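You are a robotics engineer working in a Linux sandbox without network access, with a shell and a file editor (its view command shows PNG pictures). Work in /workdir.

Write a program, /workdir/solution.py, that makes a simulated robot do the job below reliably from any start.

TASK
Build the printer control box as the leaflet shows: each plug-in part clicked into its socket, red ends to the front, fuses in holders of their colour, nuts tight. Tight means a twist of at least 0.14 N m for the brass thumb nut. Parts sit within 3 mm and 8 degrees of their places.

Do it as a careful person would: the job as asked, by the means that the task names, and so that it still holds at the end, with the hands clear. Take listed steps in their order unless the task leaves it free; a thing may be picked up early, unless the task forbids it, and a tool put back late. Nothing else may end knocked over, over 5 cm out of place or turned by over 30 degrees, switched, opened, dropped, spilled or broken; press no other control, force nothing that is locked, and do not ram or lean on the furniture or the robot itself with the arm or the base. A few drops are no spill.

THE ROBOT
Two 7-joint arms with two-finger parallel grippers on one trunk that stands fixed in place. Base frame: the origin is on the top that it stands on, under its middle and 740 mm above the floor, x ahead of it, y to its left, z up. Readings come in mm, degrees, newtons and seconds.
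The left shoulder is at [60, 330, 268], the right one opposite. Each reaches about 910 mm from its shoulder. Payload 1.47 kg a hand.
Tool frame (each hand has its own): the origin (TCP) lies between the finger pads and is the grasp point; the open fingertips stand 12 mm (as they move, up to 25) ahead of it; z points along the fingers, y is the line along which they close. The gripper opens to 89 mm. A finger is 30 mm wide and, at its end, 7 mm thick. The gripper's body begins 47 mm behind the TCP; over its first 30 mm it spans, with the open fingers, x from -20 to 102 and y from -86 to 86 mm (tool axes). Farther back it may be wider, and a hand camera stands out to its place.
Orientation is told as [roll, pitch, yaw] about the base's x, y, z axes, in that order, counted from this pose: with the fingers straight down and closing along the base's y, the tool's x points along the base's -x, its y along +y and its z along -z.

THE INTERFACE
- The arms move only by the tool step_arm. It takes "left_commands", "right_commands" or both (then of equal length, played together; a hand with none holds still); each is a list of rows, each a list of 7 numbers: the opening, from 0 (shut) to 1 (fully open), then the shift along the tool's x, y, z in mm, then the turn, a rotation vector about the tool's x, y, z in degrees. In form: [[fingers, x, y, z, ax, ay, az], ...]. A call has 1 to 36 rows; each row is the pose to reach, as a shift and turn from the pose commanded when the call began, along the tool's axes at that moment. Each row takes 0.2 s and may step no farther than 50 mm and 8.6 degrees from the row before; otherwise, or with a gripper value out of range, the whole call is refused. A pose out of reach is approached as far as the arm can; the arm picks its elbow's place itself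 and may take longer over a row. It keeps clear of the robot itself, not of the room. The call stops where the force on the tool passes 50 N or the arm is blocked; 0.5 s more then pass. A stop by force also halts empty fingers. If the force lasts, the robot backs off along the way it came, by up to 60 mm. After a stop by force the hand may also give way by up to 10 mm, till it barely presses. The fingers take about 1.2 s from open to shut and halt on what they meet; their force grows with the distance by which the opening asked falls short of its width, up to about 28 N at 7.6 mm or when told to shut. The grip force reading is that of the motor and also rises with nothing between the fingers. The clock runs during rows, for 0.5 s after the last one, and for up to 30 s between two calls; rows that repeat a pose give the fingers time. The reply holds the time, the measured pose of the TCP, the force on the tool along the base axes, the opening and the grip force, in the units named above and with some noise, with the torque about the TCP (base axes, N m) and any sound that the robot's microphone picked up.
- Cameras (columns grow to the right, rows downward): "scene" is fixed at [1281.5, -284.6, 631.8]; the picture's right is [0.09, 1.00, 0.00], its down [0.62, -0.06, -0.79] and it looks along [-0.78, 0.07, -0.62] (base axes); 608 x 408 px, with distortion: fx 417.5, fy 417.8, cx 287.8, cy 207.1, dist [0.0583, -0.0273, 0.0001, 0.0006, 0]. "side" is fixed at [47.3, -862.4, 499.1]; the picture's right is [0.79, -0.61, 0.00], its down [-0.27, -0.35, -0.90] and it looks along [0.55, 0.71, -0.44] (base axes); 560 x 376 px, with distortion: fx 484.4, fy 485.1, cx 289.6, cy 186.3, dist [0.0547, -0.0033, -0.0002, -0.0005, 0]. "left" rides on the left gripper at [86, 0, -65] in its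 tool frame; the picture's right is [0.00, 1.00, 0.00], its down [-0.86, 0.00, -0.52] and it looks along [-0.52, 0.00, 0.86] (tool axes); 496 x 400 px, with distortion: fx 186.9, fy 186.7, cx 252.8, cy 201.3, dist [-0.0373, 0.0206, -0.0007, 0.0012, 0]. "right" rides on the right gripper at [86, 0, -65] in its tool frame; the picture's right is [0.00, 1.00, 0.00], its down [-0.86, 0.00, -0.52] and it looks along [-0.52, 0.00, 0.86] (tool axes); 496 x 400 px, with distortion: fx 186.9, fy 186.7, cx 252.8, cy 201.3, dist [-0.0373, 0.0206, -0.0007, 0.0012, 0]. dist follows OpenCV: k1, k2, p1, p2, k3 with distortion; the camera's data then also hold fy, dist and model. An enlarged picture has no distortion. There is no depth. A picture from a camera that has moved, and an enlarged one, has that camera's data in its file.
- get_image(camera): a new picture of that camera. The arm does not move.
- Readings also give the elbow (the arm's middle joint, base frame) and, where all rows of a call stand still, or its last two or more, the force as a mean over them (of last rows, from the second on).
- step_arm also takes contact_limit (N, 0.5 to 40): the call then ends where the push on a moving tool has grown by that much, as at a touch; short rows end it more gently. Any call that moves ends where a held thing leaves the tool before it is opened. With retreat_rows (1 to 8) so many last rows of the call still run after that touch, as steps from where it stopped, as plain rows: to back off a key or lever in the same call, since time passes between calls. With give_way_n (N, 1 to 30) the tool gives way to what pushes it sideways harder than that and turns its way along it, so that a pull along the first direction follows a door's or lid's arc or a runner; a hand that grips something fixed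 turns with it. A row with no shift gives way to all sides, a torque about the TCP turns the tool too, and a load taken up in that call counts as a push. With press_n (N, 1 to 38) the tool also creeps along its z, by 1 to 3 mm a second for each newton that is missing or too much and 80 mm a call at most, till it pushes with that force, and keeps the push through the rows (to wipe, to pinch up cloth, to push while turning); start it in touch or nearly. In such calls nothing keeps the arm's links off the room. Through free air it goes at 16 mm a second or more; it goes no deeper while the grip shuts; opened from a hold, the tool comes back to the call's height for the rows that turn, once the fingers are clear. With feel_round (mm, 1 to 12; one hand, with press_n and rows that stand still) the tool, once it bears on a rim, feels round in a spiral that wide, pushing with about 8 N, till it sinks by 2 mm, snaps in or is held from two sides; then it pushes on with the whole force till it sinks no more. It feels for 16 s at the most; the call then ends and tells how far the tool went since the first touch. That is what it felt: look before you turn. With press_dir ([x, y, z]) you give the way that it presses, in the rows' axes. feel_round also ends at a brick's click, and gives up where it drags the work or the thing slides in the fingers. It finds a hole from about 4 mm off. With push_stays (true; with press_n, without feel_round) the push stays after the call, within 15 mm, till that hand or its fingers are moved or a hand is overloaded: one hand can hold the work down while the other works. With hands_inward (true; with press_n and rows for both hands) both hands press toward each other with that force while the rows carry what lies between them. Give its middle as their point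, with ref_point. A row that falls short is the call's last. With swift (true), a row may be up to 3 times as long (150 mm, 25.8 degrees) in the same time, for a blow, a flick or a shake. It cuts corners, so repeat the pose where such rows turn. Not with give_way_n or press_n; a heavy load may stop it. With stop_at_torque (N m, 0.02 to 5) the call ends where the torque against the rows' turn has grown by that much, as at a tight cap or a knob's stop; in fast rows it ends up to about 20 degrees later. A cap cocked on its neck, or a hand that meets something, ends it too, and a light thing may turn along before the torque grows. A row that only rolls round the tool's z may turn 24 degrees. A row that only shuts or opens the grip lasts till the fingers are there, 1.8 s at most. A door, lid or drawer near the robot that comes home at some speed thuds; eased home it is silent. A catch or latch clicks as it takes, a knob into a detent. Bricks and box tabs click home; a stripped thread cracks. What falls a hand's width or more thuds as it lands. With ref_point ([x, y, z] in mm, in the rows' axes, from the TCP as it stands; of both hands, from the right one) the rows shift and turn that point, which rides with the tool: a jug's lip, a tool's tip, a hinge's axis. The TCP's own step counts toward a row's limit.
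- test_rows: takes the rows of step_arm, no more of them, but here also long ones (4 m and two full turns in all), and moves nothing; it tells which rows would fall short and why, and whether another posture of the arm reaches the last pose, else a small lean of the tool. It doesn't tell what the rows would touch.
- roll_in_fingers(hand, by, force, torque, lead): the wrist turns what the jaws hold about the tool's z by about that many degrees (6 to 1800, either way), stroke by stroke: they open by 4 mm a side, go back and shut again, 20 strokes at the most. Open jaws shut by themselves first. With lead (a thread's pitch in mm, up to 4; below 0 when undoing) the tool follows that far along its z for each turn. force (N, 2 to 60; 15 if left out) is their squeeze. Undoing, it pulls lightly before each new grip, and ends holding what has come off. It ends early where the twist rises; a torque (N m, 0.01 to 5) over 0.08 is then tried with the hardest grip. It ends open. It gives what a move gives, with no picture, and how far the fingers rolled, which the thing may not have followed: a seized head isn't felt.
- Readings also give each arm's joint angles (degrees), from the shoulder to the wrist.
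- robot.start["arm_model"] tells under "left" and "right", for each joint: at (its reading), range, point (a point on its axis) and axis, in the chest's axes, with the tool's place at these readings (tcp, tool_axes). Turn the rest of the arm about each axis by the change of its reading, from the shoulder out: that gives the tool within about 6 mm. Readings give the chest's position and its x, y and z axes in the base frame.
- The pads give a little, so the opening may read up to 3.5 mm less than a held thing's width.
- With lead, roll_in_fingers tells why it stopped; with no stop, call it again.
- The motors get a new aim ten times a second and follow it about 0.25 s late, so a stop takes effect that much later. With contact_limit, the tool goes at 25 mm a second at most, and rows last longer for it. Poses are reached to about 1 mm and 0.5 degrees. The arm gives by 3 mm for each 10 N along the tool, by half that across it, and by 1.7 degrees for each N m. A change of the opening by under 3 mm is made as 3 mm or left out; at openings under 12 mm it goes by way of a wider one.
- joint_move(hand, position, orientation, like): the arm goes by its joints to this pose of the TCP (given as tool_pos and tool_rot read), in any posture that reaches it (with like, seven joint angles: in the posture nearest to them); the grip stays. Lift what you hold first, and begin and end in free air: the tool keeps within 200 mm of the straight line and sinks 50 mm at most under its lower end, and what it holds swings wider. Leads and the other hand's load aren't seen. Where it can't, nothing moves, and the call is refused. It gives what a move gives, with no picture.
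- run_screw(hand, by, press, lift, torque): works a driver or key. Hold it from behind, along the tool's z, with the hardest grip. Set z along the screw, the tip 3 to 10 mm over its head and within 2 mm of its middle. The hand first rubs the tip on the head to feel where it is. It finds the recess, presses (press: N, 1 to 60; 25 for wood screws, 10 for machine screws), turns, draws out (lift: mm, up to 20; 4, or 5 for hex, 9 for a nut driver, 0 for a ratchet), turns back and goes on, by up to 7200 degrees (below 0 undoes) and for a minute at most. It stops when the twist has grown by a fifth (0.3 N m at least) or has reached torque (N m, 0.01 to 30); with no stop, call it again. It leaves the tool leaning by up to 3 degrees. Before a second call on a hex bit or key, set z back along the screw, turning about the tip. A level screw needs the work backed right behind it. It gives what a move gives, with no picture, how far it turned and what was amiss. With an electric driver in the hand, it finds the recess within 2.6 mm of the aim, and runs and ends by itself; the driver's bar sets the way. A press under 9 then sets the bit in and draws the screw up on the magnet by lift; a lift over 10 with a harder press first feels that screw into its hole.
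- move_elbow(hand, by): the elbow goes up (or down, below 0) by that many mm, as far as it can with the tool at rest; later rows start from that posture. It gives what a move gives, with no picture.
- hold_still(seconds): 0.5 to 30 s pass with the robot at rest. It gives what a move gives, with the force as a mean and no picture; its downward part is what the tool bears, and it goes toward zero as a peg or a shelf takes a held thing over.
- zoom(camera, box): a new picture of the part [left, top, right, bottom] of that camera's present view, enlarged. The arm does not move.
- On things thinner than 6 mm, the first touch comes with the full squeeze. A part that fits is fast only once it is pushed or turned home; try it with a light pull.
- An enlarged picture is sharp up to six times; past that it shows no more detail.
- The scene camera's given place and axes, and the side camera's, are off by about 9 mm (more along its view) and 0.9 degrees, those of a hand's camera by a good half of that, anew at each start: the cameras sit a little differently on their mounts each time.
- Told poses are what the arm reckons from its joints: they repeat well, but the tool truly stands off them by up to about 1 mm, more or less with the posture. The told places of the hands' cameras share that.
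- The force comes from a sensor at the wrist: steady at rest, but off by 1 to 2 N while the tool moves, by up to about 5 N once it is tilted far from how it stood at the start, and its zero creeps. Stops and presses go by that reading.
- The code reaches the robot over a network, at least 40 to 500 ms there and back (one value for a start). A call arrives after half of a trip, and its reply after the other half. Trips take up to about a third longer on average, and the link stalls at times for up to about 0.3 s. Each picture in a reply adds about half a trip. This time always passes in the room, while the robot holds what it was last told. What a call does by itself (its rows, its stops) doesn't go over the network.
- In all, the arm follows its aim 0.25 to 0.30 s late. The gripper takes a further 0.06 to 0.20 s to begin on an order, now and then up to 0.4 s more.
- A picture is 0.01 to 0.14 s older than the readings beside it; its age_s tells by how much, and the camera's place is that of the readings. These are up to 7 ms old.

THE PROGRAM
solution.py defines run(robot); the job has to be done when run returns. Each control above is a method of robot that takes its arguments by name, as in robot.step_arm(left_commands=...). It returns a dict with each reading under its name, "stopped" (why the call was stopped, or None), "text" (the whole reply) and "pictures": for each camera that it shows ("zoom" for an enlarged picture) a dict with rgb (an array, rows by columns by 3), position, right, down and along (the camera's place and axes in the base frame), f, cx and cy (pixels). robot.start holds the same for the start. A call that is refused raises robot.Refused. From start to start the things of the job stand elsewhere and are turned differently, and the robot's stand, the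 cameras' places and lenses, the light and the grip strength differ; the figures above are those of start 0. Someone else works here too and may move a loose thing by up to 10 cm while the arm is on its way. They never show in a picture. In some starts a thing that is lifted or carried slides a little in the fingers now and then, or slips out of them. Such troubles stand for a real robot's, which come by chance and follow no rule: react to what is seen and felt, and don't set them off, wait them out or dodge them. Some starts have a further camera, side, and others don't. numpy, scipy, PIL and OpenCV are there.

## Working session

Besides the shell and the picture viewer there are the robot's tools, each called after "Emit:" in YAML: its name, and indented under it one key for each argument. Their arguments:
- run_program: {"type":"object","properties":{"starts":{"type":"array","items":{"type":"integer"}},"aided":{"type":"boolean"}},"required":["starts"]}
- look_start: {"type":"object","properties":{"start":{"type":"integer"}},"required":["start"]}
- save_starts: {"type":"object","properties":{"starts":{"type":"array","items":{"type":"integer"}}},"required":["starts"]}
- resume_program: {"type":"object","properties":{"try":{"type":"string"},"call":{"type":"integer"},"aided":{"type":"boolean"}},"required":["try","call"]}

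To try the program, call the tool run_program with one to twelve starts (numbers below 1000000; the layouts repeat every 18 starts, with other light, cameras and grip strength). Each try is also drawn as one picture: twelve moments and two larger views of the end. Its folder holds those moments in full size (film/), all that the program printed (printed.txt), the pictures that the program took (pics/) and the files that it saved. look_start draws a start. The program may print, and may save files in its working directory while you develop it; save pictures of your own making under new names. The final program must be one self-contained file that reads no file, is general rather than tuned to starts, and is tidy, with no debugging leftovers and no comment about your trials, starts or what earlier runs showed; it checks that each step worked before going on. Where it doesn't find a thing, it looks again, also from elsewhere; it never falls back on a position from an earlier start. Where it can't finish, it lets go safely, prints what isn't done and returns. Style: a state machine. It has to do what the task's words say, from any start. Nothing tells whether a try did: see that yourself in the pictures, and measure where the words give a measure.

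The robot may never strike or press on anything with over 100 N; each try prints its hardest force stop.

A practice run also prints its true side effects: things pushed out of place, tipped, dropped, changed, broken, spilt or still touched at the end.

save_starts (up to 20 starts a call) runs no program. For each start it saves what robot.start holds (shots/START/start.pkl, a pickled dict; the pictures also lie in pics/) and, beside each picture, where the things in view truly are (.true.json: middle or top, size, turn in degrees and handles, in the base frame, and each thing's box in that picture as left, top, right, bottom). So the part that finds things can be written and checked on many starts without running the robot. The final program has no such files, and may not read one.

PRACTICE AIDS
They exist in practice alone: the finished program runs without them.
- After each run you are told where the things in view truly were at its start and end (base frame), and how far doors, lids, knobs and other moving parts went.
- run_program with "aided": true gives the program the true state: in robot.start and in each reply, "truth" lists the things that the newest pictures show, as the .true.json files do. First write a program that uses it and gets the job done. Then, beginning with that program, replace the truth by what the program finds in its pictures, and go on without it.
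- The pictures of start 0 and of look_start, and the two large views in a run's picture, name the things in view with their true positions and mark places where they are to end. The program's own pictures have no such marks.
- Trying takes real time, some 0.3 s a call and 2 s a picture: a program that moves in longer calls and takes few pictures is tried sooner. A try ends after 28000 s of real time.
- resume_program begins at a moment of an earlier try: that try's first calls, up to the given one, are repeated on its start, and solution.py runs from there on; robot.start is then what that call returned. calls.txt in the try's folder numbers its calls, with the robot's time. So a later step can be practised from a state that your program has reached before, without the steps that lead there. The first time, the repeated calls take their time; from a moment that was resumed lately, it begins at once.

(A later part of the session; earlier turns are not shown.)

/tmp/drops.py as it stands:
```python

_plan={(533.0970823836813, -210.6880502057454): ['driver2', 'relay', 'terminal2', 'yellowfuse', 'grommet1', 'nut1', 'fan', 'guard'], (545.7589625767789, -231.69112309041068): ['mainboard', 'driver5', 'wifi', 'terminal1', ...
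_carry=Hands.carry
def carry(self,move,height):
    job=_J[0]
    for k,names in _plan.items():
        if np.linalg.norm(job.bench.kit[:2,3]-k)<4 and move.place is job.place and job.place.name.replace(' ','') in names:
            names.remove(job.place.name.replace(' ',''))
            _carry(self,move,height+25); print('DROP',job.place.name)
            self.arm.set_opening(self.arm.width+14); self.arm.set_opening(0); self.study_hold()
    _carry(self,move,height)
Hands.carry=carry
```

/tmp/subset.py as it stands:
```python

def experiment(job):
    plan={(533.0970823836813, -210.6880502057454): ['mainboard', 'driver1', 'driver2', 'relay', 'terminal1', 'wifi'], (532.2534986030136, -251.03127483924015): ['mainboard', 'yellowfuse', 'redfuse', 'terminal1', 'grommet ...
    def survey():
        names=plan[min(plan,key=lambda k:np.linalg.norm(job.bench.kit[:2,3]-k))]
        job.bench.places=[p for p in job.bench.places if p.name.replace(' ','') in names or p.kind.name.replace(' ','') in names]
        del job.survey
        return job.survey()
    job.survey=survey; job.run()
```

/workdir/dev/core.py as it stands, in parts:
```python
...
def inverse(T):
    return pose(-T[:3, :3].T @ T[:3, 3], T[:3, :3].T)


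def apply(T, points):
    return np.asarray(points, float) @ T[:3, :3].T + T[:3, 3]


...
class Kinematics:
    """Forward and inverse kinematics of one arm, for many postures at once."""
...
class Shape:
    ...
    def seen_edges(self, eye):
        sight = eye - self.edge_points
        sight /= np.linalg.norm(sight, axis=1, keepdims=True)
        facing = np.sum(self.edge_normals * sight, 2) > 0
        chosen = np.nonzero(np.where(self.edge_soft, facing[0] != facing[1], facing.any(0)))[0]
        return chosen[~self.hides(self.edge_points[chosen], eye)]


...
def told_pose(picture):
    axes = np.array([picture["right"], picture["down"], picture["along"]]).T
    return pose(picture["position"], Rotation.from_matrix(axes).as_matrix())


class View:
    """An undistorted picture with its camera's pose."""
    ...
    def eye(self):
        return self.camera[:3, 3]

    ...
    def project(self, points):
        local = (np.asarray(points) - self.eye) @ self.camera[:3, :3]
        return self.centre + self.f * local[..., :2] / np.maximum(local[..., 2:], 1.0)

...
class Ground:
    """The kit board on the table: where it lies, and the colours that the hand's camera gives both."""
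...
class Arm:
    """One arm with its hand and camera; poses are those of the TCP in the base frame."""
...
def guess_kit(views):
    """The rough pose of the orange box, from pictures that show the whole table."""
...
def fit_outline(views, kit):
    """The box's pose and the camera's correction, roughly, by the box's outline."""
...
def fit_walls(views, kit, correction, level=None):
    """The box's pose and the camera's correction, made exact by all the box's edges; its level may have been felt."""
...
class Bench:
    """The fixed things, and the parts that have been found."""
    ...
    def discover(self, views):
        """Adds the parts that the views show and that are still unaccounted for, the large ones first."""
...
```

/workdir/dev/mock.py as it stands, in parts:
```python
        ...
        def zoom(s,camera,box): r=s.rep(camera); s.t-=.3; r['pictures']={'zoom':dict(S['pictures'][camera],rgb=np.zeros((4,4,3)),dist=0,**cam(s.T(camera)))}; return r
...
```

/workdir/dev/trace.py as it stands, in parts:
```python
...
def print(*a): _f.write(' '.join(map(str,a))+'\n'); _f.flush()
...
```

```bash
cd /workdir && cat dev/drops.py dev/subset.py dev/build.py; cat /tmp/eq.py; cat dev/snapl.py; cat dev/py
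```

```text
# usage: drops.py layout=name,name ...  -> trace build that lets these parts fall over their places once
import sys,pickle,glob; sys.path.insert(0,'/workdir/dev'); import build
plan={}
for a in sys.argv[1:]:
    l,names=a.split('='); K=pickle.load(open(f'/workdir/dev/benches/{l}.pkl','rb'))['K']; plan[(float(K[0,3]),float(K[1,3]))]=names.split(',')
open('/tmp/drops.py','w').write(f'''
_plan={plan!r}
_carry=Hands.carry
def carry(self,move,height):
    job=_J[0]
    for k,names in _plan.items():
        if np.linalg.norm(job.bench.kit[:2,3]-k)<4 and move.place is job.place and job.place.name.replace(' ','') in names:
            names.remove(job.place.name.replace(' ',''))
            _carry(self,move,height+25); print('DROP',job.place.name)
            self.arm.set_opening(self.arm.width+14); self.arm.set_opening(0); self.study_hold()
    _carry(self,move,height)
Hands.carry=carry
''')
build.build('z','/workdir/solution.py',['/workdir/dev/trace.py','/tmp/drops.py'])
# usage: subset.py layout=name,name ...  -> builds solution.py doing only these places
import sys,pickle,glob; sys.path.insert(0,'/workdir/dev'); import build
plan={}
for a in sys.argv[1:]:
    l,names=a.split('='); K=pickle.load(open(f'/workdir/dev/benches/{l}.pkl','rb'))['K']; plan[(float(K[0,3]),float(K[1,3]))]=names.split(',')
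open('/tmp/subset.py','w').write(f'''
def experiment(job):
    plan={plan!r}
    def search():
        names=plan[min(plan,key=lambda k:np.linalg.norm(job.bench.kit[:2,3]-k))]
        job.bench.places=[p for p in job.bench.places if p.name.replace(' ','') in names or p.kind.name.replace(' ','') in names]
        del job.search
        return job.search()
    job.search=search; job.run()
''')
build.build('z','/workdir/solution.py',['/workdir/dev/trace.py','/tmp/subset.py'])
import glob,sys
def build(upto='z',out=None,extra=()):
    s=''.join(open(f).read() for f in sorted(glob.glob('/workdir/src/*.py')) if f.split('/')[-1][0]<=upto)
    s=s.rstrip('\n')+'\n'+''.join('\n\n'+open(f).read() for f in extra)
    if out: open(out,'w').write(s)
    return s
if __name__=='__main__':
    build('z','/workdir/dev/core.py'); build('z','/workdir/solution.py',sys.argv[1:])
import sys,types,pickle,numpy as np,hashlib
m=types.ModuleType('sol'); sys.modules['sol']=m; exec(open(sys.argv[1]).read(),m.__dict__)
f=open('/workdir/runs/028_start241/pics.pkl','rb'); P=[]
while len(P)<260:
    try: P.append(pickle.load(f))
    except EOFError: break
S=pickle.load(open('/workdir/shots/7/start.pkl','rb'))
print(m.guess_kit([m.View(p) for p in S['pictures'].values()]).round(6).tolist())
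V=lambda p:m.View(p,p['C'],p['tool'],p['width'])
bv=[V(p) for p in P if p['tag']=='box_views']; k=next(i for i,p in enumerate(P) if p['tag']=='close_views'); sv=[V(p) for p in P[:k] if p['tag']=='survey_views']
K,C=m.fit_walls(bv,*m.fit_outline(bv,P[0]['K'])); K,C=m.fit_walls(bv+sv,K,C,P[k]['K'][2,3]); print(K.round(5).tolist(),C.round(5).tolist())
B=m.Bench(K,[m.Kinematics(S,h).shoulder for h in('left','right')]); B.ground=m.Ground(K,sv); B.discover(sv)
print(B.leaflet.centres.round(4))
for t in B.things: print(t.kind.name,t.pose[:3].round(4).ravel().tolist(),round(float(t.score),5))
for kd in m.KINDS.values(): print(kd.name,hashlib.md5(kd.shape.edge_points.tobytes()+kd.shape.face_points.tobytes()+kd.symmetries.tobytes()+kd.boxes.halves.tobytes()).hexdigest(),[(h.axis,h.cost,h.width) for h in kd.handles])
from pics import *
import core,io
def snap(run,call):
    class U(pickle.Unpickler):
        def persistent_load(s,p): return None if p[0]=='robot' else getattr(core,p[1]) if p[0]=='cls' else {**KINDS,'box':BOX,'fuse holders':HOLDERS}[p[1]]
    j=U(open(f'/workdir/runs/{run}/snap/{call}.pkl','rb')).load()
    fresh=leaflet_places(j.bench.box)
    for a,b in zip(fresh,j.bench.places): a.part=b.part
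    j.place=fresh[j.bench.places.index(j.place)]; j.bench.places=fresh
    j.bench.__dict__.setdefault('mishaps',[])
    return j
def lean_of(tools): return np.degrees(np.arccos(np.clip(-tools[..., 2, 2], -1, 1)))
def desc(m,B): return m and f'w{m.width:.0f}:{lean_of(m.start@m.grasp):.0f}/{lean_of(m.target@m.grasp):.0f} c{m.cost:.0f} '+str(np.array(m.postures).round().astype(int).tolist()).replace(' ','')+f' {m.place.name if m.place else apply(B.to_kit,m.target[:3,3]).round()} t{tilt_of(m.target):.0f}'
#!/bin/bash
cd /workdir/dev; OMP_NUM_THREADS=1 PYTHONPATH=/workdir/dev:$PYTHONPATH python3 "$@"
```

```bash
cd /workdir && cat src/d_models.py src/f_colour.py
```

```text
# ----------------------------------------------------------------------------
# The kit: its parts, and their places as the leaflet shows them.
# Every part's frame has its origin under its foot, z up and -y to the front.
# ----------------------------------------------------------------------------
SIGNS = (-1, 1)
BOARD = np.array([(-370.0, -130.0), (370.0, 170.0)])  # the kit board's corners, from the box's middle
BOARD_THICKNESS = 12.0
FUSE_HOLDERS = [(135, -66), (185, -66)]  # on the kit board
MAINBOARD_RISE = 8.0  # of its supports on the kit board
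MAINBOARD_STAND = block("", (-273, -137), (59, 151), (0, MAINBOARD_RISE - 1))
BOX_FLOOR = (0, -22, 4)  # a bare spot on it
PCB_TOP = 1.6
PLUG_HEIGHT = 7.0
PINS = [(62, -40), (-62, -40), (-62, 40), (62, 28)]
STUDS = [(-79, 36), (79, -36)]
NOTCHES = [(-88.5, -12), (88.5, 12)]
SOCKETS = {"driver": [(x, 27) for x in (-46, -23, 0, 23, 46)], "relay": [(44, -3)], "wifi": [(-46, -3)],
           "terminal": [(x, -33) for x in (-43, -19, 5)], "yellow fuse": [(48, -31)], "red fuse": [(29, -31)]}


def plug(stuff, width, depth, keyed=False):
    corners = [(sx * (width / 2 - inset), sy * (depth / 2 - inset), z)
               for sx in SIGNS for sy in SIGNS for inset, z in ((0.7, 0), (0, 0.7), (0, PLUG_HEIGHT + 0.4))]
    key = [block(stuff, 2.6, (-depth / 2 - 1.8, -depth / 2), (0.6, PLUG_HEIGHT))] if keyed else []
    return [Solid(np.array(corners), stuff)] + key


def driver_solids():
    fins = [block("blue", (x - 0.7, x + 0.7), 12.9, (11.8, 21.7)) for x in np.linspace(-5.8, 5.8, 5)]
    board = [block("white", 15, (-7, 10.3), (7, 8.6)), block("red", 15, (-10.9, -7), (7, 9.1))]
    return plug("black", 13, 18, True) + fins + board + [block("blue", 13, 12.9, (8.6, 11.8))]


def terminal_solids():
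    screws = [rod("metal", (x, 0), 1.9, (20, 21.05)) for x in (-3.8, 3.8)]
    mouths = [block("black", (x - 2.6, x + 2.6), (-6.1, -5), (9.5, 14.5)) for x in (-3.8, 3.8)]
    return plug("green", 13, 9, True) + [block("green", 15, 12, (7, 21), 0.8)] + screws + mouths


def relay_solids():
    return plug("black", 16, 12) + [block("blue", 19, 15, (7, 22), 0.6)]


def wifi_solids():
    tracks = [block("brass", (x - 0.5, x + 0.5), 12, (8, 8.65)) for x in (-11, -9, -7)]
    return plug("black", 18, 11, True) + tracks + [
        block("purple", 24.8, 15.9, (7, 8.6)), block("metal", (-4.5, 11.5), 13, (8, 17.5), 0.5)]


def fuse_solids(colour):
    blades = [block("metal", 0.8, (y - 2.6, y + 2.6), (0, 7.5)) for y in (-4.6, 4.6)]
    return [block(colour, 5.5, 19, (6.8, 20), 0.8)] + blades


def grommet_solids():
    outline = [(1.85, 21.7), (6, 21.7), (6, 0), (3.2, 0), (1.85, 1.4)]
    flanges = [prism("black", 1, 23.6, [(sign * x, z) for x, z in outline]) for sign in SIGNS]
    eye = [rod("black", (0, 12.75), 5.65, 13.3, axis=0, sides=20), rod("black", (0, 12.75), 3.35, 13.5, axis=0)]
    return flanges + eye + [block("black", 5, 15.4, (4.2, 21.7))]


def fan_solids():
    outline = [(sx * x, sy * y) for sx in SIGNS for sy in SIGNS for x, y in ((20, 18), (18, 20))]
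    marks = [rod("metal", (16 * sx, 16 * sy), 1.4, (19, 20.05)) for sx in SIGNS for sy in SIGNS]
    return marks + [prism("black", 2, (0, 20), outline), rod("white", (0, 0), 7.7, (19, 20.2), sides=24),
                    rod("black", (0, 0), 18.4, (19, 20.1), sides=32)]


def guard_solids():
    bars = [[(sign * x, y) for x, y in ((-21, -19.4), (-19.4, -21), (21, 19.4), (19.4, 21))] for sign in SIGNS]
    rings = [[(radius + 0.95 * u) * turn(EZ, angle + 11.25 * v)[:2, 0] for u in SIGNS for v in SIGNS]
             for radius in (6.1, 11.6, 17.2) for angle in np.arange(0, 360, 22.5)]
    grille = [prism("yellow", 2, (6.5, 8.95), outline) for outline in bars + rings]
    return collar("yellow", (0, 0), (40.6, 40.6), 3.2, (9, 0), 0.8) + grille


def nut_solids():
    return [rod("brass", (0, 0), 9.6, (0, 12), sides=24), rod("black", (0, 0), 2.8, (-0.05, 12.05))]


def lid_solids():
    skirts = [block("grey", 173, sorted((52 * sign, 55 * sign)), (0, 30)) for sign in SIGNS]
    holes = [rod("hole", stud, 3.5, (32, 33.05)) for stud in STUDS] + [rod("hole", (0, 0), 17.5, (32, 33.05), sides=24)]
    fan_seat = collar("grey", (0, 0), (40.6, 40.6), 3.1, (33, 43), 1.2)
    return [block("grey", 180, 110, (30, 33))] + skirts + holes + fan_seat


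def mainboard_solids():
    zs = (PCB_TOP, PCB_TOP + 6)
    solids = [block("green", 136, 92, (0, PCB_TOP)), block("metal", 36, (-9, 3), (PCB_TOP, 5))]
    solids += [block("metal", (x - 1, x + 1), (-9, 3), (5, 21.6)) for x in np.linspace(-17, 17, 9)]
    solids += collar("blue", *SOCKETS["relay"], (16.6, 12.6), 2.1, zs, 0.8)
    solids += collar("purple", *SOCKETS["wifi"], (18.6, 11.6), 2.1, zs, 0.8, 4)
    for at in SOCKETS["driver"]:
        solids += collar("black", at, (13.6, 18.6), 2.1, zs, 0.8, 4, "red")
    for at in SOCKETS["terminal"]:
        solids += collar("green", at, (13.6, 9.6), 2.1, zs, 0.8, 4)
    for colour in ("yellow", "red"):
        solids += collar(colour, *SOCKETS[f"{colour} fuse"], (3.6, 15.1), 2.6, (PCB_TOP, PCB_TOP + 6.5), 1.0)
    for at in PINS:
        solids += [rod("brass", at, 4, (1, PCB_TOP + 0.04)), rod("hole", at, 2.35, (1, PCB_TOP + 0.08))]
    return solids


def box_walls():
    walls = []
    for sign in SIGNS:
        xs, notch = sorted((87 * sign, 90 * sign)), 12 * sign
        walls += [block("orange", 174, sorted((52 * sign, 55 * sign)), (0, 16)),
                  block("orange", xs, (notch - 8, notch + 8), (0, 28))]
        for u in SIGNS:
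            outline = [(55 * u, 0), (55 * u, 46), (notch + 10 * u, 46), (notch + 8 * u, 44), (notch + 8 * u, 0)]
            walls.append(prism("orange", 0, xs, outline))
        walls += [block("black", 195.2, sorted((55 * sign, 62.6 * sign)), (0, 3.9)),
                  block("black", sorted((90 * sign, 97.6 * sign)), 110, (0, 3.9))]
    for stud in STUDS:
        walls += [rod("orange", stud, 7, (4, 46)), rod("metal", stud, 2.5, (46, 61))]
    return walls + [block("orange", 174, 104, (0, 4))]


def fuse_holders():
    return [wall for at in FUSE_HOLDERS for wall in collar("black", at, (4, 15.4), 3, (0, 5.5), 0.8)]


def box_bosses():
    return ([rod("orange", at, 4.5, (4, 10)) for at in PINS + [(20, 0), (-20, 0), (62, 41)]]
            + [rod("orange", at, 1.9, (10, 16)) for at in PINS])


# ----------------------------------------------------------------------------
# Colours
# ----------------------------------------------------------------------------
# (hue, its spread, least saturation)
HUES = {"blue": (220, 22, 0.52), "green": (135, 30, 0.3), "red": (0, 14, 0.5), "yellow": (48, 12, 0.45),
        "brass": (42, 16, 0.35), "purple": (282, 28, 0.28), "orange": (20, 12, 0.45)}


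def ramp(value, low, high):
    return np.clip((value - low) / (high - low), 0, 1)


def hue_saturation(rgb):
    return cv2.cvtColor((np.asarray(rgb, np.float32) + 6) / 261, cv2.COLOR_RGB2HSV)


def tint(hsv, hue, spread, saturation):
    """How surely each pixel has about this hue and at least this saturation, of which strong light leaves less."""
    off = np.abs((hsv[..., 0] - hue + 180) % 360 - 180)
    least = saturation * (1 - 0.45 * ramp(hsv[..., 2], 0.65, 0.9))
    return ramp(off, spread + 5, spread - 5) * ramp(hsv[..., 1] - least, -0.08, 0.08)


def chroma(rgb):
    return np.log((rgb[..., ::2] + 6) / (rgb[..., 1:2] + 6))


class Ground:
    """The kit board on the table: where it lies, and the colours that the hand's camera gives both."""

    def __init__(self, kit, views):
        self.kit, self.to_kit = kit, inverse(kit)
        boards, tables = [], []
        for view in views:
            pixels = grid(np.arange(4, view.size[0], 9), np.arange(4, view.size[1], 9))[..., :2].reshape(-1, 2)
            points = view.on_level(pixels, kit[2, 3])
            rgb, inset = view.rgb[pixels[:, 1].astype(int), pixels[:, 0].astype(int)] + 1.0, self.inset(points)
            seen = view.sees(points) & (view.rays(pixels)[:, 2] < -0.3)
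            board, table = rgb[seen & (inset > 5)], rgb[seen & (inset < -15) & (inset > -70)]
            if min(len(board), len(table)) > 150:
                tables.append(np.median(table, 0))
                blueness = (board / tables[-1])[:, 2] / (board / tables[-1])[:, 0]
                boards += list(board[(blueness > 1.2) & (blueness < 2)] / tables[-1])
        if not boards:
            raise Setback("the kit board is not in view")
        self.grey = np.median([table / table[1] for table in tables], 0).astype(np.float32)
        self.board = np.median(boards, 0).astype(np.float32)

    def inset(self, points):
        """How far inside the kit board's rim each point lies."""
        local = apply(self.to_kit, points)[..., :2]
        return np.minimum(local - BOARD[0], BOARD[1] - local).min(-1)

    def level(self, points):
        return self.kit[2, 3] - BOARD_THICKNESS * (self.inset(points) < 0)

    def read(self, view, pixels):
        """For some pixels: their colours, and how much they have the hue of the board and of the table."""
        rgb = sample(view.smooth, pixels) / self.grey
        hsv = hue_saturation(rgb)
        over_board = self.inset(view.on_level(pixels, self.kit[2, 3])) > 0
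        blue = chroma(90 * self.board)
        board = ramp(np.linalg.norm(chroma(rgb) - blue, axis=-1) / np.linalg.norm(blue), 0.9, 0.55) * over_board
        return rgb[..., 1] + 1, hsv, board, ramp(hsv[..., 1], 0.32, 0.16) * ~over_board

    def table_tone(self, view, pixels=None):
        """How bright the table is, or would be, among the pixels or in the whole view."""
        whole = pixels is None
        pixels = grid(np.arange(4, view.size[0], 9), np.arange(4, view.size[1], 9))[..., :2] if whole else pixels
        bright, _, board, table = self.read(view, pixels)
        near = self.inset(view.on_level(pixels, self.kit[2, 3])) > (-40 if whole else -200)
        plain = (np.maximum(board, table) > 0.8) & view.shows(pixels) & near
        if plain.mean() < 0.03:
            return 80.0 if whole else self.table_tone(view)
        return np.percentile((bright / np.where(board > 0.8, self.board[1], 1))[plain], 60)

    def roughness(self, view, points):
        """For a grid of points, how surely the view shows an edge on the otherwise plain table."""
        pixels = view.project(points)
        scale = view.f / np.linalg.norm(points.mean((0, 1)) - view.eye)
        tone = cv2.GaussianBlur(view.tones.mean(2), (0, 0), 0.5 * scale)
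        slope = cv2.GaussianBlur(np.hypot(*np.gradient(tone)) * scale, (0, 0), scale)
        return ramp(sample(slope, pixels), 1.0, 2.5) * (self.inset(view.on_level(pixels, self.kit[2, 3])) < -7)

    def evidence(self, view, points, stuffs):
        """For a grid of points and each stuff: from 1, the view shows that stuff there, to -1, it does not."""
        pixels = view.project(points)
        bright, hsv, board, table = self.read(view, pixels)
        bright = bright / self.table_tone(view, pixels[::3, ::3])
        board, table = board * ramp(bright, 0.55, 0.95), table * ramp(bright, -0.2, 0.6) * ramp(bright, 1.45, 1.2)
        dull = ramp(hsv[..., 1] * np.minimum(hsv[..., 2] * 3, 1), 0.5, 0.3)
        likes = {"black": dull * ramp(bright, 2.0, 1.3) * (1 - board), "metal": 0.55 + 0.25 * dull, "hole": 0.5,
                 "white": dull * (0.6 + 0.4 * ramp(bright, 0.8, 1.5)),
                 "grey": ramp(hsv[..., 1], 0.32, 0.16) * (1 - board) * (0.5 + 0.5 * ramp(bright, 0.7, 1.3))}
        likes = [likes[stuff] if stuff in likes else tint(hsv, *HUES[stuff]) for stuff in stuffs]
        return np.array([like * (2 - np.maximum(1.25 * board, table)) - 1 for like in likes], np.float32)
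```

```bash
cd /workdir && grep -v "^   #\|^   pic" runs/027_start202/log.txt | sed -n '/DROP terminal 1/,$p' | cut -c1-170 | head -70
```

```text
DROP terminal 1
terminal 1: the part has slipped out of the fingers
  discover ter(-76 -9)0.56
== terminal 1 call 834 t 1247 cpu 159
  inspect 1.06 (-81.2 -73.3 7.6) t92 y53 err(0.2 -0.0 0.4) tt92
  plan w15 open25 22/70 c8.1 -> (90.1 -110.0 0.0) t0 y-175
  refind True 0.86 d(-0.1 0.0 0.6)(0.0 -0.0 0.0) (-80.8 -73.8 7.6) t92 y53 err(0.6 -0.5 0.4) tt92
  study_hold 0.38 d(tool)(0.6 -0.0 -0.1)(-0.0 0.5 -0.0) w15.2 err(1.4 0.4 1.2) tt92
   REFUSED joint_move was refused: it found no way there; nothing moved [ -3.8  14.   -0.7 120.4  14.4  64.5  28.3] [ -26.   52.   -0.   79.   58.   95. -137.]
  study_hold 0.43 d(tool)(0.0 0.1 -0.0)(-0.0 0.2 0.0) w14.8 err(-0.7 -0.3 0.9) tt0
  inspect 0.94 (88.8 -109.5 0.0) t0 y-175 err(-0.1 0.6 -0.1) tt0
  plan w15 open25 0/0 c1.6 -> terminal 1
  refind True 0.96 d(-0.2 -0.3 0.0)(0.0 -0.0 -0.2) (89.0 -109.1 0.0) t0 y-175 err(0.1 0.9 -0.1) tt0
  study_hold 0.32 d(tool)(-0.2 -0.0 -0.0)(0.0 0.0 -0.0) w15.2 err(-0.4 1.2 -0.3) tt1
  study_hold 0.37 d(tool)(0.0 0.2 -0.0)(0.0 -0.0 -0.0) w15.2 err(0.0 -0.4 -0.7) tt1
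  refind_host 0.61 d(0.5 -0.2 -0.0)(0.0 -0.0 0.3) (1.0 -0.3 10.6) t0 y0 err(0.0 0.2 -0.3) tt0
  insert True calls 5 off(-0.0 0.5 0.8)
== terminal 2 call 890 t 1362 cpu 162
  inspect 0.83 (-382.5 -41.7 -4.6) t92 y168 err(-0.6 0.1 0.2) tt92
  plan w21 open33 50/50 c17.6 -> (80.6 -105.4 6.5) t91 y65
  refind True 1.07 d(-0.2 0.0 0.4)(-0.0 0.1 -0.0) (-382.2 -41.4 -4.6) t92 y168 err(-0.3 0.5 0.2) tt92
  study_hold 0.35 d(tool)(-1.4 0.3 -3.1)(0.0 -4.8 -0.0) w20.7 err(-0.3 0.6 1.5) tt92
  study_hold 0.40 d(tool)(-0.2 -0.2 -0.0)(0.0 -0.1 -0.0) w20.7 err(-0.9 -0.1 0.8) tt91
  inspect 1.03 (80.8 -104.9 6.5) t91 y66 err(-0.6 0.6 -0.6) tt92
  plan w15 open25 21/70 c7.7 -> (90.1 -110.0 0.0) t0 y-175
  refind True 0.77 d(0.3 0.0 -0.5)(-0.1 0.0 -0.0) (80.4 -104.4 6.5) t91 y66 err(-0.9 1.0 -0.6) tt92
  study_hold 0.43 d(tool)(-0.2 0.2 0.0)(0.0 -0.4 -0.0) w14.8 err(-0.9 1.4 -0.4) tt92
   REFUSED joint_move was refused: it found no way there; nothing moved [-5.4 47.7 -0.4 70.9  8.7 81.2 20.4] [ -26.   56.    0.   77.   58.   94. -139.]
  study_hold 0.40 d(tool)(0.1 0.0 -0.0)(0.0 0.2 -0.0) w14.8 err(-0.2 0.5 -1.2) tt0
  inspect 0.86 (89.3 -110.8 0.0) t0 y-175 err(0.3 0.2 -0.1) tt0
  plan w12 open22 0/0 c4.3 -> terminal 2
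  refind True 0.86 d(0.6 0.4 0.0)(0.0 0.0 0.1) (88.7 -111.3 0.0) t0 y-175 err(-0.3 -0.2 -0.1) tt0
  study_hold 0.30 d(tool)(0.3 0.2 0.0)(0.0 -0.2 -0.0) w12.1 err(-1.1 -0.3 0.2) tt1
  study_hold 0.35 d(tool)(0.1 0.0 -0.0)(0.0 0.4 -0.0) w12.1 err(0.8 0.4 -0.7) tt1
  refind_host 0.54 d(0.6 0.4 -0.0)(0.0 0.0 -0.1) (1.6 0.1 10.5) t0 y0 err(-0.4 0.5 -0.3) tt0
  insert True calls 6 off(0.4 0.3 0.8)
== terminal 3 call 972 t 1496 cpu 172
  inspect 0.54 (-77.3 1.5 12.3) t90 y10 err(-1.0 0.6 0.6) tt90
terminal 3: no grasp reaches the part
== terminal 3 call 984 t 1517 cpu 221
  inspect 0.54 (-77.0 1.5 12.2) t90 y-14 err(-0.7 0.6 0.5) tt90
terminal 3: no grasp reaches the part
== terminal 3 call 1000 t 1570 cpu 270
  inspect 0.52 (-77.1 1.6 12.1) t90 y22 err(-0.9 0.7 0.4) tt90
terminal 3: no grasp reaches the part
== terminal 3 call 1014 t 1621 cpu 323
  inspect 0.53 (-77.1 1.6 12.2) t90 y29 err(-0.8 0.7 0.6) tt90
terminal 3: no grasp reaches the part
== terminal 3 call 1028 t 1672 cpu 376
  inspect 0.53 (-77.2 1.4 12.0) t90 y12 err(-0.9 0.5 0.4) tt90
terminal 3: no grasp reaches the part
== terminal 3 call 1042 t 1722 cpu 429
  inspect 0.52 (-77.0 1.6 12.4) t90 y35 err(-0.8 0.7 0.8) tt90
terminal 3: no grasp reaches the part
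== terminal 3 call 1056 t 1773 cpu 483
  inspect 0.53 (-77.2 1.6 12.1) t90 y40 err(-0.9 0.7 0.5) tt90
terminal 3: no grasp reaches the part
== terminal 3 call 1070 t 1823 cpu 535
  inspect 0.53 (-77.2 1.5 12.2) t90 y25 err(-0.9 0.6 0.6) tt90
terminal 3: no grasp reaches the part
== terminal 3 call 1084 t 1874 cpu 582
  inspect 0.53 (-77.2 1.6 12.0) t90 y15 err(-0.9 0.7 0.3) tt90
terminal 3: no grasp reaches the part
== terminal 3 call 1098 t 1924 cpu 636
  inspect 0.52 (-77.1 1.6 12.0) t90 y30 err(-0.8 0.7 0.4) tt90
terminal 3: no grasp reaches the part
== terminal 3 call 1112 t 1975 cpu 689
  inspect 0.52 (-77.1 1.6 12.4) t90 y40 err(-0.8 0.7 0.8) tt90
terminal 3: no grasp reaches the part
== terminal 3 call 1126 t 2025 cpu 739
```

```bash
cd /workdir && cat dev/mock.py; cat src/g_boxes.py
```

```text
# kinematic dry run of solution.py (trace build) with vision stubbed: mock.py [layouts]
import sys,os,pickle,time,glob,types,re,numpy as np
from multiprocessing import Pool
def go(tag):
    # tag: layout[:seed:slip probability[:kind]]
    os.makedirs(f'/tmp/mock/{tag}',exist_ok=True); os.chdir(f'/tmp/mock/{tag}')
    n,seed,prob,only=(str(tag).split(':')+['0','0',''][len(str(tag).split(':'))-1:]); rng=np.random.default_rng(int(seed)); prob=float(prob); lost=[]; slips={}
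    m=types.ModuleType('sol'); sys.modules['sol']=m; exec(compile(open('/workdir/solution.py').read(),'/workdir/solution.py','exec'),m.__dict__)
    D=pickle.load(open(f'/workdir/dev/benches/{n}.pkl','rb')); S=dict(D['start']); S['pictures']=pickle.load(open(f'/workdir/shots/{n}/start.pkl','rb'))['pictures']
    def cam(T): T=T@m.CAMERA_MOUNT; return dict(position=T[:3,3],right=T[:3,0],down=T[:3,1],along=T[:3,2])
    for h in('left','right'): S['pictures'][h].update(cam(m.pose(S[h+'_tool_pos'],m.Rotation.from_euler('xyz',S[h+'_tool_rot'],degrees=True).as_matrix()@m.DOWN)))
    class Rb:
        class Refused(Exception): pass
        start=S
        def __init__(s): s.k={h:m.Kinematics(S,h) for h in('left','right')}; s.q={h:np.array(S[h+'_joint angles']) for h in s.k}; s.t=0; s.w=89
        def T(s,h): return s.k[h].chain(s.q[h])[2][0]
        def rep(s,h,stopped=None,text=''):
            T=s.T(h); s.t+=0.8
            return {h+'_tool_pos':T[:3,3],h+'_tool_rot':m.Rotation.from_matrix(T[:3,:3]@m.DOWN).as_euler('xyz',degrees=True),h+'_joint angles':s.q[h],h+'_grip_width':round(s.w,1),'text':text,'stopped':stopped,'time_s':s.t}
        def joint_move(s,hand,position,orientation,like):
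            T=m.pose(position,m.Rotation.from_euler('xyz',orientation,degrees=True).as_matrix()@m.DOWN); q=s.k[hand].solve(T,like,margin=0)[0][0]
            s.t+=1.5+np.abs(q-s.q[hand]).max()/90; s.q[hand]=q; return s.rep(hand)
        def step_arm(s,contact_limit=None,press_n=None,press_dir=None,give_way_n=None,stop_at_torque=None,**k):
            (key,rows),=k.items(); h=key[:-9]; T0=s.T(h); job=m._J[0]; stop=None; rows=np.array(rows); assert len(rows)<=36 and 0<=rows[0,0]<=1
            w=rows[-1,0]*89; th=job.thing
            if w<s.w and th is not None and job.move and s.w>=job.move.width-.1 and th.boxes.distances(m.apply(T0,m.lattice(range(-15,16),(0,job.move.width/2-.5,.5-job.move.width/2),m.fingertip(job.move.width)-np.arange(0,20)))).min()<.3: w=max(w,job.move.width)
            if w==0 and job.hands and job.hands.held: w=s.w
            if w>2 and job.hands and job.hands.held and only in th.kind.name and any(f.name=='lift' for f in __import__('traceback').extract_stack()) and slips.get(job.place.name,0)<(2 if prob==1 else 3) and rng.random()<prob:
                slips[job.place.name]=slips.get(job.place.name,0)+1; w=0; T=job.move.start
                if prob<1 and th.kind.sides and th.kind.shape.radius<22 and rng.random()<.5:
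                    for _ in range(50):
                        R=m.turn(m.EZ,rng.uniform(0,360))@m.swing(th.kind.sides[rng.integers(len(th.kind.sides))],m.EZ); c=m.apply(T,th.kind.shape.middle)+rng.normal(0,12,3); c[2]=job.bench.ground.level(c)
                        U=m.pose(c-R@th.kind.shape.middle*(1,1,0)-(th.kind.shape.hull@R[2]).min()*m.EZ,R)
                        if th.kind.boxes.at(U).clearance(job.bench.standing([th]))[0]>0 and th.kind.boxes.at(U).clearance(job.bench.floor)[0]>-1: T=U; break
                lost.append(m.Thing(th.kind,T))
            s.w=w; last=np.eye(4)
            for r in rows:
                d=m.pose(r[1:4],m.turn(r[4:],1)); assert m.distance(d,last)<50 and m.angle_between(d,last)<24; last=d; T=T0@d; s.t+=.2
                if contact_limit and job.hands.held: low=(job.move.target@job.hands.grasp)[2,3]
                elif contact_limit and w==0: low=(th.corners[:,2].max() if th else D['K'][2,3]+4)+m.fingertip(0)
                else: low=-1e9
                if T[2,3]<low: T[2,3]=low; stop='touch'
                q,ok=s.k[h].solve(T,s.q[h],margin=0); s.q[h]=q[0]
                if stop: break
            return s.rep(h,stop,'heard: snap' if press_n and press_n>(15 if th.kind.count>1 else 25) else '')
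        def zoom(s,camera,box): r=s.rep(camera); s.t-=.3; r['pictures']={'zoom':dict(S['pictures'][camera],rgb=np.zeros((4,4,3)),dist=0,**cam(s.T(camera)))}; return r
        def roll_in_fingers(s,hand,**k):
            job=m._J[0]; s.q[hand]=s.k[hand].solve(job.move.target@job.hands.grasp,s.q[hand])[0][0]; s.w=27; return s.rep(hand,TIGHT)
    class G(m.Ground):
        def __init__(s,kit,views): s.kit=kit; s.to_kit=m.inverse(kit); s.grey=s.board=0
    G.__name__='Ground'; G.__module__='sol'; m.Ground=G
    m.guess_kit=lambda v:D['K']; m.fit_outline=m.fit_walls=lambda *a:(D['K'],np.eye(4)); m.fit_edges=lambda s,T,*a,**k:(T,.8)
    m.search_pose=lambda *a,**k:(m._J[0].thing.pose,1.); m.Clues=lambda *a:types.SimpleNamespace(colour_score=lambda T:.5)
    def disc(B,views):
        if not B.things: B.leaflet=B.leaflet_boxes(*D['leaflet']); B.things=[m.Thing(m.KINDS[k],T) for k,T in D['things']]
        B.things+=lost; lost.clear()
    m.Bench.discover=disc
    m.run(Rb()); L=open('log.txt').read().split('\n')
    bad=[l for l in L if l and not re.match(r'\s|==',l)]
    if 'Traceback' in ''.join(bad): bad=L[-9:]
    k=sum('slipped' in l for l in bad); bad=[l for l in bad if 'slipped' not in l]
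    return f'L{tag}: moves {sum("plan " in l for l in L)} slips {k} '+' | '.join(bad)[-500:]
TIGHT='the twist at the wrist rose to the torque asked for'
if __name__=='__main__':
    with Pool(2,maxtasksperchild=1) as p:
        for s in p.imap(go,sys.argv[1:] or sorted(int(os.path.basename(f)[:-4]) for f in glob.glob('/workdir/dev/benches/*.pkl'))): print(s,flush=True)
# ----------------------------------------------------------------------------
# Clearance between sets of oriented boxes
# ----------------------------------------------------------------------------
@dataclass
class Boxes:
    centres: np.ndarray
    axes: np.ndarray
    halves: np.ndarray

    @staticmethod
    def around(solids):
        low, high = (np.array([f(solid.corners, axis=0) for solid in solids]) for f in (np.min, np.max))
        return Boxes((low + high) / 2, np.tile(np.eye(3), (len(low), 1, 1)), (high - low) / 2)

    @staticmethod
    def join(sets):
        return Boxes(*(np.concatenate([getattr(s, name) for s in sets]) for name in ("centres", "axes", "halves")))

    def at(self, T):
        return Boxes(apply(T, self.centres), T[:3, :3] @ self.axes, self.halves)

    def grown(self, by):
        return Boxes(self.centres, self.axes, self.halves + by)

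    def only(self, chosen):
        return Boxes(self.centres[chosen], self.axes[chosen], self.halves[chosen])

    def hides(self, points, eye):
        """Whether a box lies between each point and the eye."""
        hidden = np.zeros(len(points), bool)
        if not len(points):
            return hidden
        middle = points.mean(0)
        reach = np.linalg.norm(points - middle, axis=1).max() + np.linalg.norm(eye - middle) / 20
        for k in np.nonzero(self.distances(np.linspace(middle, eye, 11)).min(0) < reach)[0]:
            start, way = (eye - self.centres[k]) @ self.axes[k], (points - eye) @ self.axes[k] + 1e-9
            if np.any(np.abs(start) > self.halves[k]):
                a, b = (-self.halves[k] - start) / way, (self.halves[k] - start) / way
                hidden |= np.minimum(a, b).max(1, initial=0) < np.maximum(a, b).min(1, initial=1)
        return hidden

    def distances(self, points):
        """From each point to each box."""
        local = np.einsum("pbi,bij->pbj", points[:, None] - self.centres, self.axes)
        return np.linalg.norm(np.maximum(np.abs(local) - self.halves, 0), axis=2)

    def clearance(self, others, shifts=np.zeros((1, 3)), enough=25.0):
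        """The gap to the other boxes, for each shift of these; below zero they overlap."""
        sweep = np.linalg.norm(self.halves, axis=1) + np.linalg.norm(shifts, axis=1).max() + enough
        i, j = np.nonzero(others.distances(self.centres) < sweep[:, None])
        A, B = self.axes[i].transpose(0, 2, 1), others.axes[j].transpose(0, 2, 1)
        skew = np.cross(A[:, :, None], B[:, None]).reshape(-1, 9, 3)
        length = np.linalg.norm(skew, axis=2, keepdims=True)
        lines = np.concatenate([A, B, np.where(length > 1e-3, skew / np.maximum(length, 1e-3), A[:, :1])], 1)
        spans = sum(np.abs(lines @ boxes.axes[k]) @ boxes.halves[k, :, None] for boxes, k in ((self, i), (others, j)))
        apart = lines @ (self.centres[i] - others.centres[j])[:, :, None]
        near = (np.abs(apart) - spans).max((1, 2), initial=-np.inf) < np.linalg.norm(shifts, axis=1).max() + enough
        return (np.abs(apart[near] + lines[near] @ shifts.T) - spans[near]).max(1).min(0, initial=enough)


# ----------------------------------------------------------------------------
# The hand's and the arm's bulk
# ----------------------------------------------------------------------------
FULL_OPENING = 89.0
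PAD_HALF_WIDTH = 15.0
CAMERA_MOUNT = pose([86, 0, -65], np.array([[0, 1, 0], [-0.856, 0, -0.517], [-0.517, 0, 0.856]]).T)


def fingertip(opening):
    """How far the fingertips stand ahead of the TCP; they swing on 55 mm links."""
    return np.sqrt(55**2 - ((opening - 18) / 2) ** 2) - 29.8


@lru_cache(256)
def hand_boxes(opening, shut_to=None, spare=0.0):
    """The hand in its own frame, with the room that the shutting fingers sweep, and room to spare behind them."""
    shut_to = opening if shut_to is None else shut_to
    tip, inner, outer = max(fingertip(opening), fingertip(shut_to)), shut_to / 2, opening / 2
    solids = [block("", 46, 110, (-77, -44)), block("", 82, 136, (-150, -74)), block("", (20, 104), 60, (-130, -52)),
              block("", (60, 120), 60, (-115, -72)), block("", 96, 96, (-295, -150))]
    finger = ((2 * PAD_HALF_WIDTH, 7.2, (tip - 3, tip)), (32, 8.2, (tip - 17, tip - 3)), (32, 11, (tip - 42, tip - 17)),
              (20, 18, (tip - 42, tip - 27)), (34, 35, (tip - 62, tip - 42)), (34, 43, (-95, tip - 58)))
    for sign, (width, thickness, zs) in itertools.product(SIGNS, finger):
        solids.append(block("", width, sorted((sign * inner, sign * (outer + thickness))), zs))
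    boxes = Boxes.around(solids)
    return boxes.grown(spare * ramp(tip - boxes.centres[:, 2:], 35, 85))


def link_boxes(points):
    """The elbow, the forearm and the wrist, from the arm's joint points."""
    sets, wrist_end = [], points[4] + (points[6] - points[4]) / 3
    for a, b, radius in ((points[2], points[3], 70), (points[3], points[4], 52), (points[4], wrist_end, 50)):
        bar = Boxes.around([block("", 2 * radius, 2 * radius, (-radius, np.linalg.norm(b - a) + radius))])
        sets.append(bar.at(pose(a, swing(EZ, b - a))))
    return Boxes.join(sets)


def links_are_clear(kinematics, joints, obstacles):
    """The links are round, so the corners of their boxes may overlap an obstacle a little."""
    return link_boxes(kinematics.chain(joints)[0][0]).clearance(obstacles, enough=1.0)[0] > -15
```

Emit:
save_starts:
  starts: [5402]

```text
shots/5402: start.pkl, pics/000_scene.true.json, pics/000_right.true.json, pics/000_left.true.json, pics/000_side.true.json
```

```bash
cd /workdir && cat src/e_vision.py | sed -n 1,166p; ls runs/033_start5402/pics | grep png | sort -n | sed 's/_zoom.png//g' | head -190 | tr '\n' ' '
```

```text
# ----------------------------------------------------------------------------
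# Pictures, and fitting a shape's edges to them
# ----------------------------------------------------------------------------
def told_pose(picture):
    axes = np.array([picture["right"], picture["down"], picture["along"]]).T
    return pose(picture["position"], Rotation.from_matrix(axes).as_matrix())


class View:
    """An undistorted picture with its camera's pose."""

    def __init__(self, picture, correction=None, tool=None, opening=0.0):
        self.rgb = np.ascontiguousarray(picture["rgb"], dtype=np.uint8)
        if np.any(picture.get("dist", 0)):
            lens = np.array([[picture["f"], 0, picture["cx"]], [0, picture["fy"], picture["cy"]], [0, 0, 1]])
            plain = np.array([[picture["f"], 0, picture["cx"]], [0, picture["f"], picture["cy"]], [0, 0, 1]])
            self.rgb = cv2.undistort(self.rgb, lens, np.array(picture["dist"], float), None, plain)
        self.told, self.tool = told_pose(picture), tool
        self.camera = self.told if correction is None else self.told @ correction
        self.f, self.centre = float(picture["f"]), np.array([picture["cx"], picture["cy"]], float)
        self.size = np.array(self.rgb.shape[1::-1])
        self.hand = None if tool is None else hand_boxes(opening).at(tool)
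        self.screens = self.hand  # boxes that may stand in front of what is looked at

    @property
    def eye(self):
        return self.camera[:3, 3]

    @property
    @lru_cache(4)
    def smooth(self):
        return cv2.GaussianBlur(self.rgb, (0, 0), 0.8)

    @property
    @lru_cache(4)
    def tones(self):
        """The picture, smoothed, with the contrast of dark parts raised."""
        curve = 48.4 * (np.arange(256, dtype=np.float32) / 16 + 0.3) ** 0.6
        return cv2.GaussianBlur(cv2.LUT(self.rgb, curve), (0, 0), 0.7)

    def project(self, points):
        local = (np.asarray(points) - self.eye) @ self.camera[:3, :3]
        return self.centre + self.f * local[..., :2] / np.maximum(local[..., 2:], 1.0)

    def rays(self, pixels):
        flat = (np.asarray(pixels, float) - self.centre) / self.f
        return flat @ self.camera[:3, :2].T + self.camera[:3, 2]

    def on_level(self, pixels, z):
        rays = self.rays(pixels)
        return self.eye + rays * ((z - self.eye[2]) / rays[..., 2:])

    def shows(self, pixels, border=0):
        return np.all((pixels >= border) & (pixels <= self.size - 1 - border), axis=-1)

    def sees(self, points, border=3):
        seen = self.shows(self.project(points), border)
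        return seen if self.screens is None else seen & ~self.screens.hides(points, self.eye)


def sample(image, pixels):
    pixels = pixels.astype(np.float32)
    return cv2.remap(image, pixels[..., 0], pixels[..., 1], cv2.INTER_LINEAR, borderMode=cv2.BORDER_REPLICATE)


def visible_edges(shape, T, view):
    chosen = shape.seen_edges(apply(inverse(T), view.eye))
    return chosen[view.sees(apply(T, shape.edge_points[chosen]))]


@dataclass
class Match:
    """For each edge point: how far off the picture's edge lies, and how that changes with the point."""

    points: np.ndarray
    gaps: np.ndarray
    across: np.ndarray
    slopes: np.ndarray
    strengths: np.ndarray


def match_edges(shape, T, view, chosen, reach, slip=0.0):
    points = apply(T, shape.edge_points[chosen])
    if not len(points):
        return Match(points, np.zeros(0), np.zeros((0, 2)), np.zeros((0, 3)), np.zeros(0))
    pixels = view.project(points)
    along = view.project(points + 0.1 * shape.edge_ways[chosen] @ T[:3, :3].T) - pixels
    along /= np.linalg.norm(along, axis=1, keepdims=True) + 1e-9
    across = along[:, ::-1] * (1, -1)
    steps = np.arange(-int(2 * reach + 3), int(2 * reach + 3) + 1)
    line = (pixels + slip)[:, None] + steps[None, :, None] * across[:, None]
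    before, on, after = (sample(view.tones, line + k * along[:, None]) for k in (-1.5, 0, 1.5))
    profile = (before + on + after) / 3
    rise = np.linalg.norm(profile[:, 2:] - profile[:, :-2], axis=2) / 2
    sideways = np.linalg.norm(after - before, axis=2)[:, 2:-2] / 3
    left, mid, right = rise[:, :-2], rise[:, 1:-1], rise[:, 2:]
    clean = np.maximum(mid - 1.5 * sideways - 0.5, 0) * ((mid >= left) & (mid > right))
    worth = clean / (clean + shape.contrast)
    best = np.argmax(np.sqrt(clean) * worth * np.exp(-0.5 * (steps[2:-2] / reach) ** 2), axis=1)
    pick = np.arange(len(points)), best
    summit = 0.5 * (right[pick] - left[pick]) / (2 * mid[pick] - left[pick] - right[pick] + 1e-6)
    gaps = steps[2:-2][best] + np.clip(summit, -0.5, 0.5)
    local = (points - view.eye) @ view.camera[:3, :3]
    slopes = np.c_[across, -np.sum(across * local[:, :2], 1) / local[:, 2]] * (view.f / local[:, 2:])
    return Match(points, gaps, across, slopes @ view.camera[:3, :3].T, worth[pick])


def pose_rows(match, T):
    """How each gap closes with a nudge of T in its own frame."""
    return np.hstack([match.slopes @ T[:3, :3], np.cross(match.points - T[:3, 3], match.slopes) @ T[:3, :3]])


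def pooled(matches):
    return np.concatenate([match.gaps for match in matches]), np.concatenate([match.strengths for match in matches])


def robust_step(rows, matches, reach, stiffness, pull=0.0):
    """Least squares that sets outliers aside; stiffness and pull are a prior on the step."""
    (gaps, strengths), step = pooled(matches), np.zeros(rows.shape[1])
    for width in (2.5 * reach, 1.5 * reach, max(reach, 1.2)):
        weights = strengths * np.maximum(1 - ((gaps - rows @ step) / width) ** 2, 0) ** 2
        weighted = rows.T * weights
        step = np.linalg.solve(weighted @ rows + stiffness, weighted @ gaps + np.sum(stiffness * pull, 1))
    return step


def edge_score(matches):
    """The share of the edges that the pictures bear out."""
    gaps, strengths = pooled(matches)
    return float(np.sum(strengths * np.exp(-0.5 * gaps**2)) / (len(gaps) + 5))


REACHES = (5, 3, 2, 1.3, 1.3)  # pixels, round by round
FREE = np.diag([0.3, 0.3, 0.3, 30.0, 30.0, 30.0])
LEVEL = np.diag([0.3, 0.3, 0.3, 1e12, 1e12, 30.0])


def doubts(T, frame, shifts, turns):
    """The stiffness of a prior on T, from how far it may be off along and about a frame's axes."""
    axes = T[:3, :3].T @ frame[:3, :3]
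    return block_diag(*(axes @ np.diag(80 / np.square(spread)) @ axes.T for spread in (shifts, np.radians(turns))))


def best_fit(fits):
    return max(fits, key=lambda fit: fit[1])


def fit_edges(shape, T, views, reaches=REACHES, stiffness=FREE, anchor=None):
    """The pose near T at which the shape's edges lie on those of the pictures, and its score.

    Each picture may slip by a few pixels, as the arm knows the camera's place only so well.
    """
    seen_at, slips = None, np.zeros((len(views), 2))
    stiffness = block_diag(stiffness, np.eye(slips.size) * (6.0 if len(views) > 1 else 1e6))
    for reach in reaches:
        if seen_at is None or angle_between(seen_at, T) > 1.5 or distance(seen_at, T) > 1.0:
            seen_at, chosen = T, [visible_edges(shape, T, view) for view in views]
        matches = [match_edges(shape, T, view, c, reach, slip) for view, c, slip in zip(views, chosen, slips)]
        rows = np.hstack([np.vstack([pose_rows(m, T) for m in matches]), block_diag(*[m.across for m in matches])])
        back = np.eye(4) if anchor is None else inverse(T) @ anchor
        pull = np.r_[back[:3, 3], np.radians(turn_vector(back[:3, :3])), -slips.ravel()]
        step = robust_step(rows, matches, reach, stiffness, pull)
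        T, slips = T @ nudge(step), slips + step[6:].reshape(-1, 2)
    return T, edge_score(matches)


000_left.png 000_right.png 000_scene.png 000_side.png 004 006 008 012 014 016 030 031 032 033 034 035 036 039 040 041 042 043 044 045 047 048 049 050 051 052 054 056 057 058 060 061 062 063 065 066 067 068 069 070 071 074 075 076 077 078 079 080 083 085 088 091 095 104 112 113 114 115 116 117 120 121 122 123 124 125 127 128 129 130 131 132 133 136 137 138 139 140 141 144 145 146 147 148 149 150 151 153 154 155 156 157 158 159 160 162 163 164 165 166 168 169 170 172 173 174 175 176 177 178 179 181 182 183 184 185 187 188 189 190 192 193 194 195 196 197 198 199 200 202 203 204 205 206 207 208 209 210 213 214 215 216 217 218 219 220 221 224 225 226 227 228 229 230 232 233 234 235 236 237 239 240 241 242 243 244 246 247 248 249 250 251 252 255 256 257 258 259 260 261 263 264 265 266 267 268 
```

```bash
cd /workdir && cat > dev/clean.py <<'E'
# offline access to a clean run's pictures
import glob,os,json,pickle,cv2,numpy as np
from core import *
import core
def load(run,start):
    S=pickle.load(open(f'/workdir/shots/{start}/start.pkl','rb'))
    fs=sorted((int(os.path.basename(f).split('_')[0]),f) for f in glob.glob(f'/workdir/runs/{run}_start{start}/pics/*zoom.json'))
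    return S,dict(fs)
def view(S,side,f,C=np.eye(4),w=89.):
    p=json.load(open(f)); p['rgb']=cv2.imread(f[:-4]+'png')[...,::-1]
    class R: start=S
    a=Arm(R,side); return View(p,C,told_pose(p)@inverse(a.mount),w)
def overlay(v,things,sc=1):
    im=v.rgb[...,::-1].copy()
    for t in things:
        c=t.kind.shape.seen_edges(apply(inverse(t.pose),v.eye))
        for x,y in v.project(apply(t.pose,t.kind.shape.edge_points[c])):
            if 0<=x<im.shape[1] and 0<=y<im.shape[0]: im[int(y),int(x)]=(0,255,255)
    return cv2.resize(im,None,fx=sc,fy=sc,interpolation=cv2.INTER_AREA)
E
cat > /tmp/t1.py <<'E'
from clean import *
import time
S,F=load('033',5402)
K=guess_kit([View(p) for p in S['pictures'].values()])
bv=[view(S,'left',F[n]) for n in F if n<20]; K,C=fit_walls(bv,*fit_outline(bv,K))
sv=[view(S,'left',F[n],C) for n in F if 20<n<86]; K,C=fit_walls(bv+sv,K,C)
B=Bench(K,[Kinematics(S,h).shoulder for h in('left','right')]); B.ground=Ground(K,sv); t=time.time(); B.discover(sv); print(time.time()-t,len(B.things))
pickle.dump(dict(K=K,C=C,things=[(t.kind.name,t.pose) for t in B.things],leaflet=B.leaflet,ground=B.ground),open('/tmp/b5402.pkl','wb'))
last=None
for n in F:
    if 110<n<420:
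        p=np.round(json.load(open(F[n]))['position'],-1)
        if last is None or np.abs(p-last).max()>15: print(n,apply(inverse(K),p).round(),end=' ')
        last=p
E
python3 dev/build.py; md5sum solution.py; dev/py /tmp/t1.py
```

```text
d886b843035e65873de8e705d3812227  solution.py
45.50517988204956 20
112 [-184.  -89.  234.] 120 [ 20. -88. 234.] 127 [-60. 131. 234.] 136 [-253.  138.  234.] 144 [-275.  -82.  274.] 153 [-153.  -85.  274.] 162 [ 71. -87. 274.] 172 [194. -81. 274.] 181 [304. 122. 274.] 192 [153. 131. 274.] 202 [-70. 133. 274.] 213 [-166.  111.  274.] 224 [-267.  -94.  224.] 232 [-196.  -97.  224.] 239 [ -14. -102.  224.] 246 [161. -94. 224.] 255 [182. -88. 224.] 263 [242. 114. 224.] 272 [196. 143. 224.] 282 [ 12. 138. 224.] 291 [-160.  141.  224.] 301 [-205.  119.  224.] 312 [-235.  -89.  314.] 320 [  -4. -103.  314.] 328 [231. -98. 314.] 336 [277. 138. 314.] 345 [  2. 140. 314.] 353 [-204.  129.  314.] 362 [-214.  -83.  234.] 370 [-143.  -87.  234.] 379 [ 39. -91. 234.] 387 [212. -94. 234.] 395 [233. -88. 234.] 404 [191. 114. 234.] 415 [144. 133. 234.] 
```

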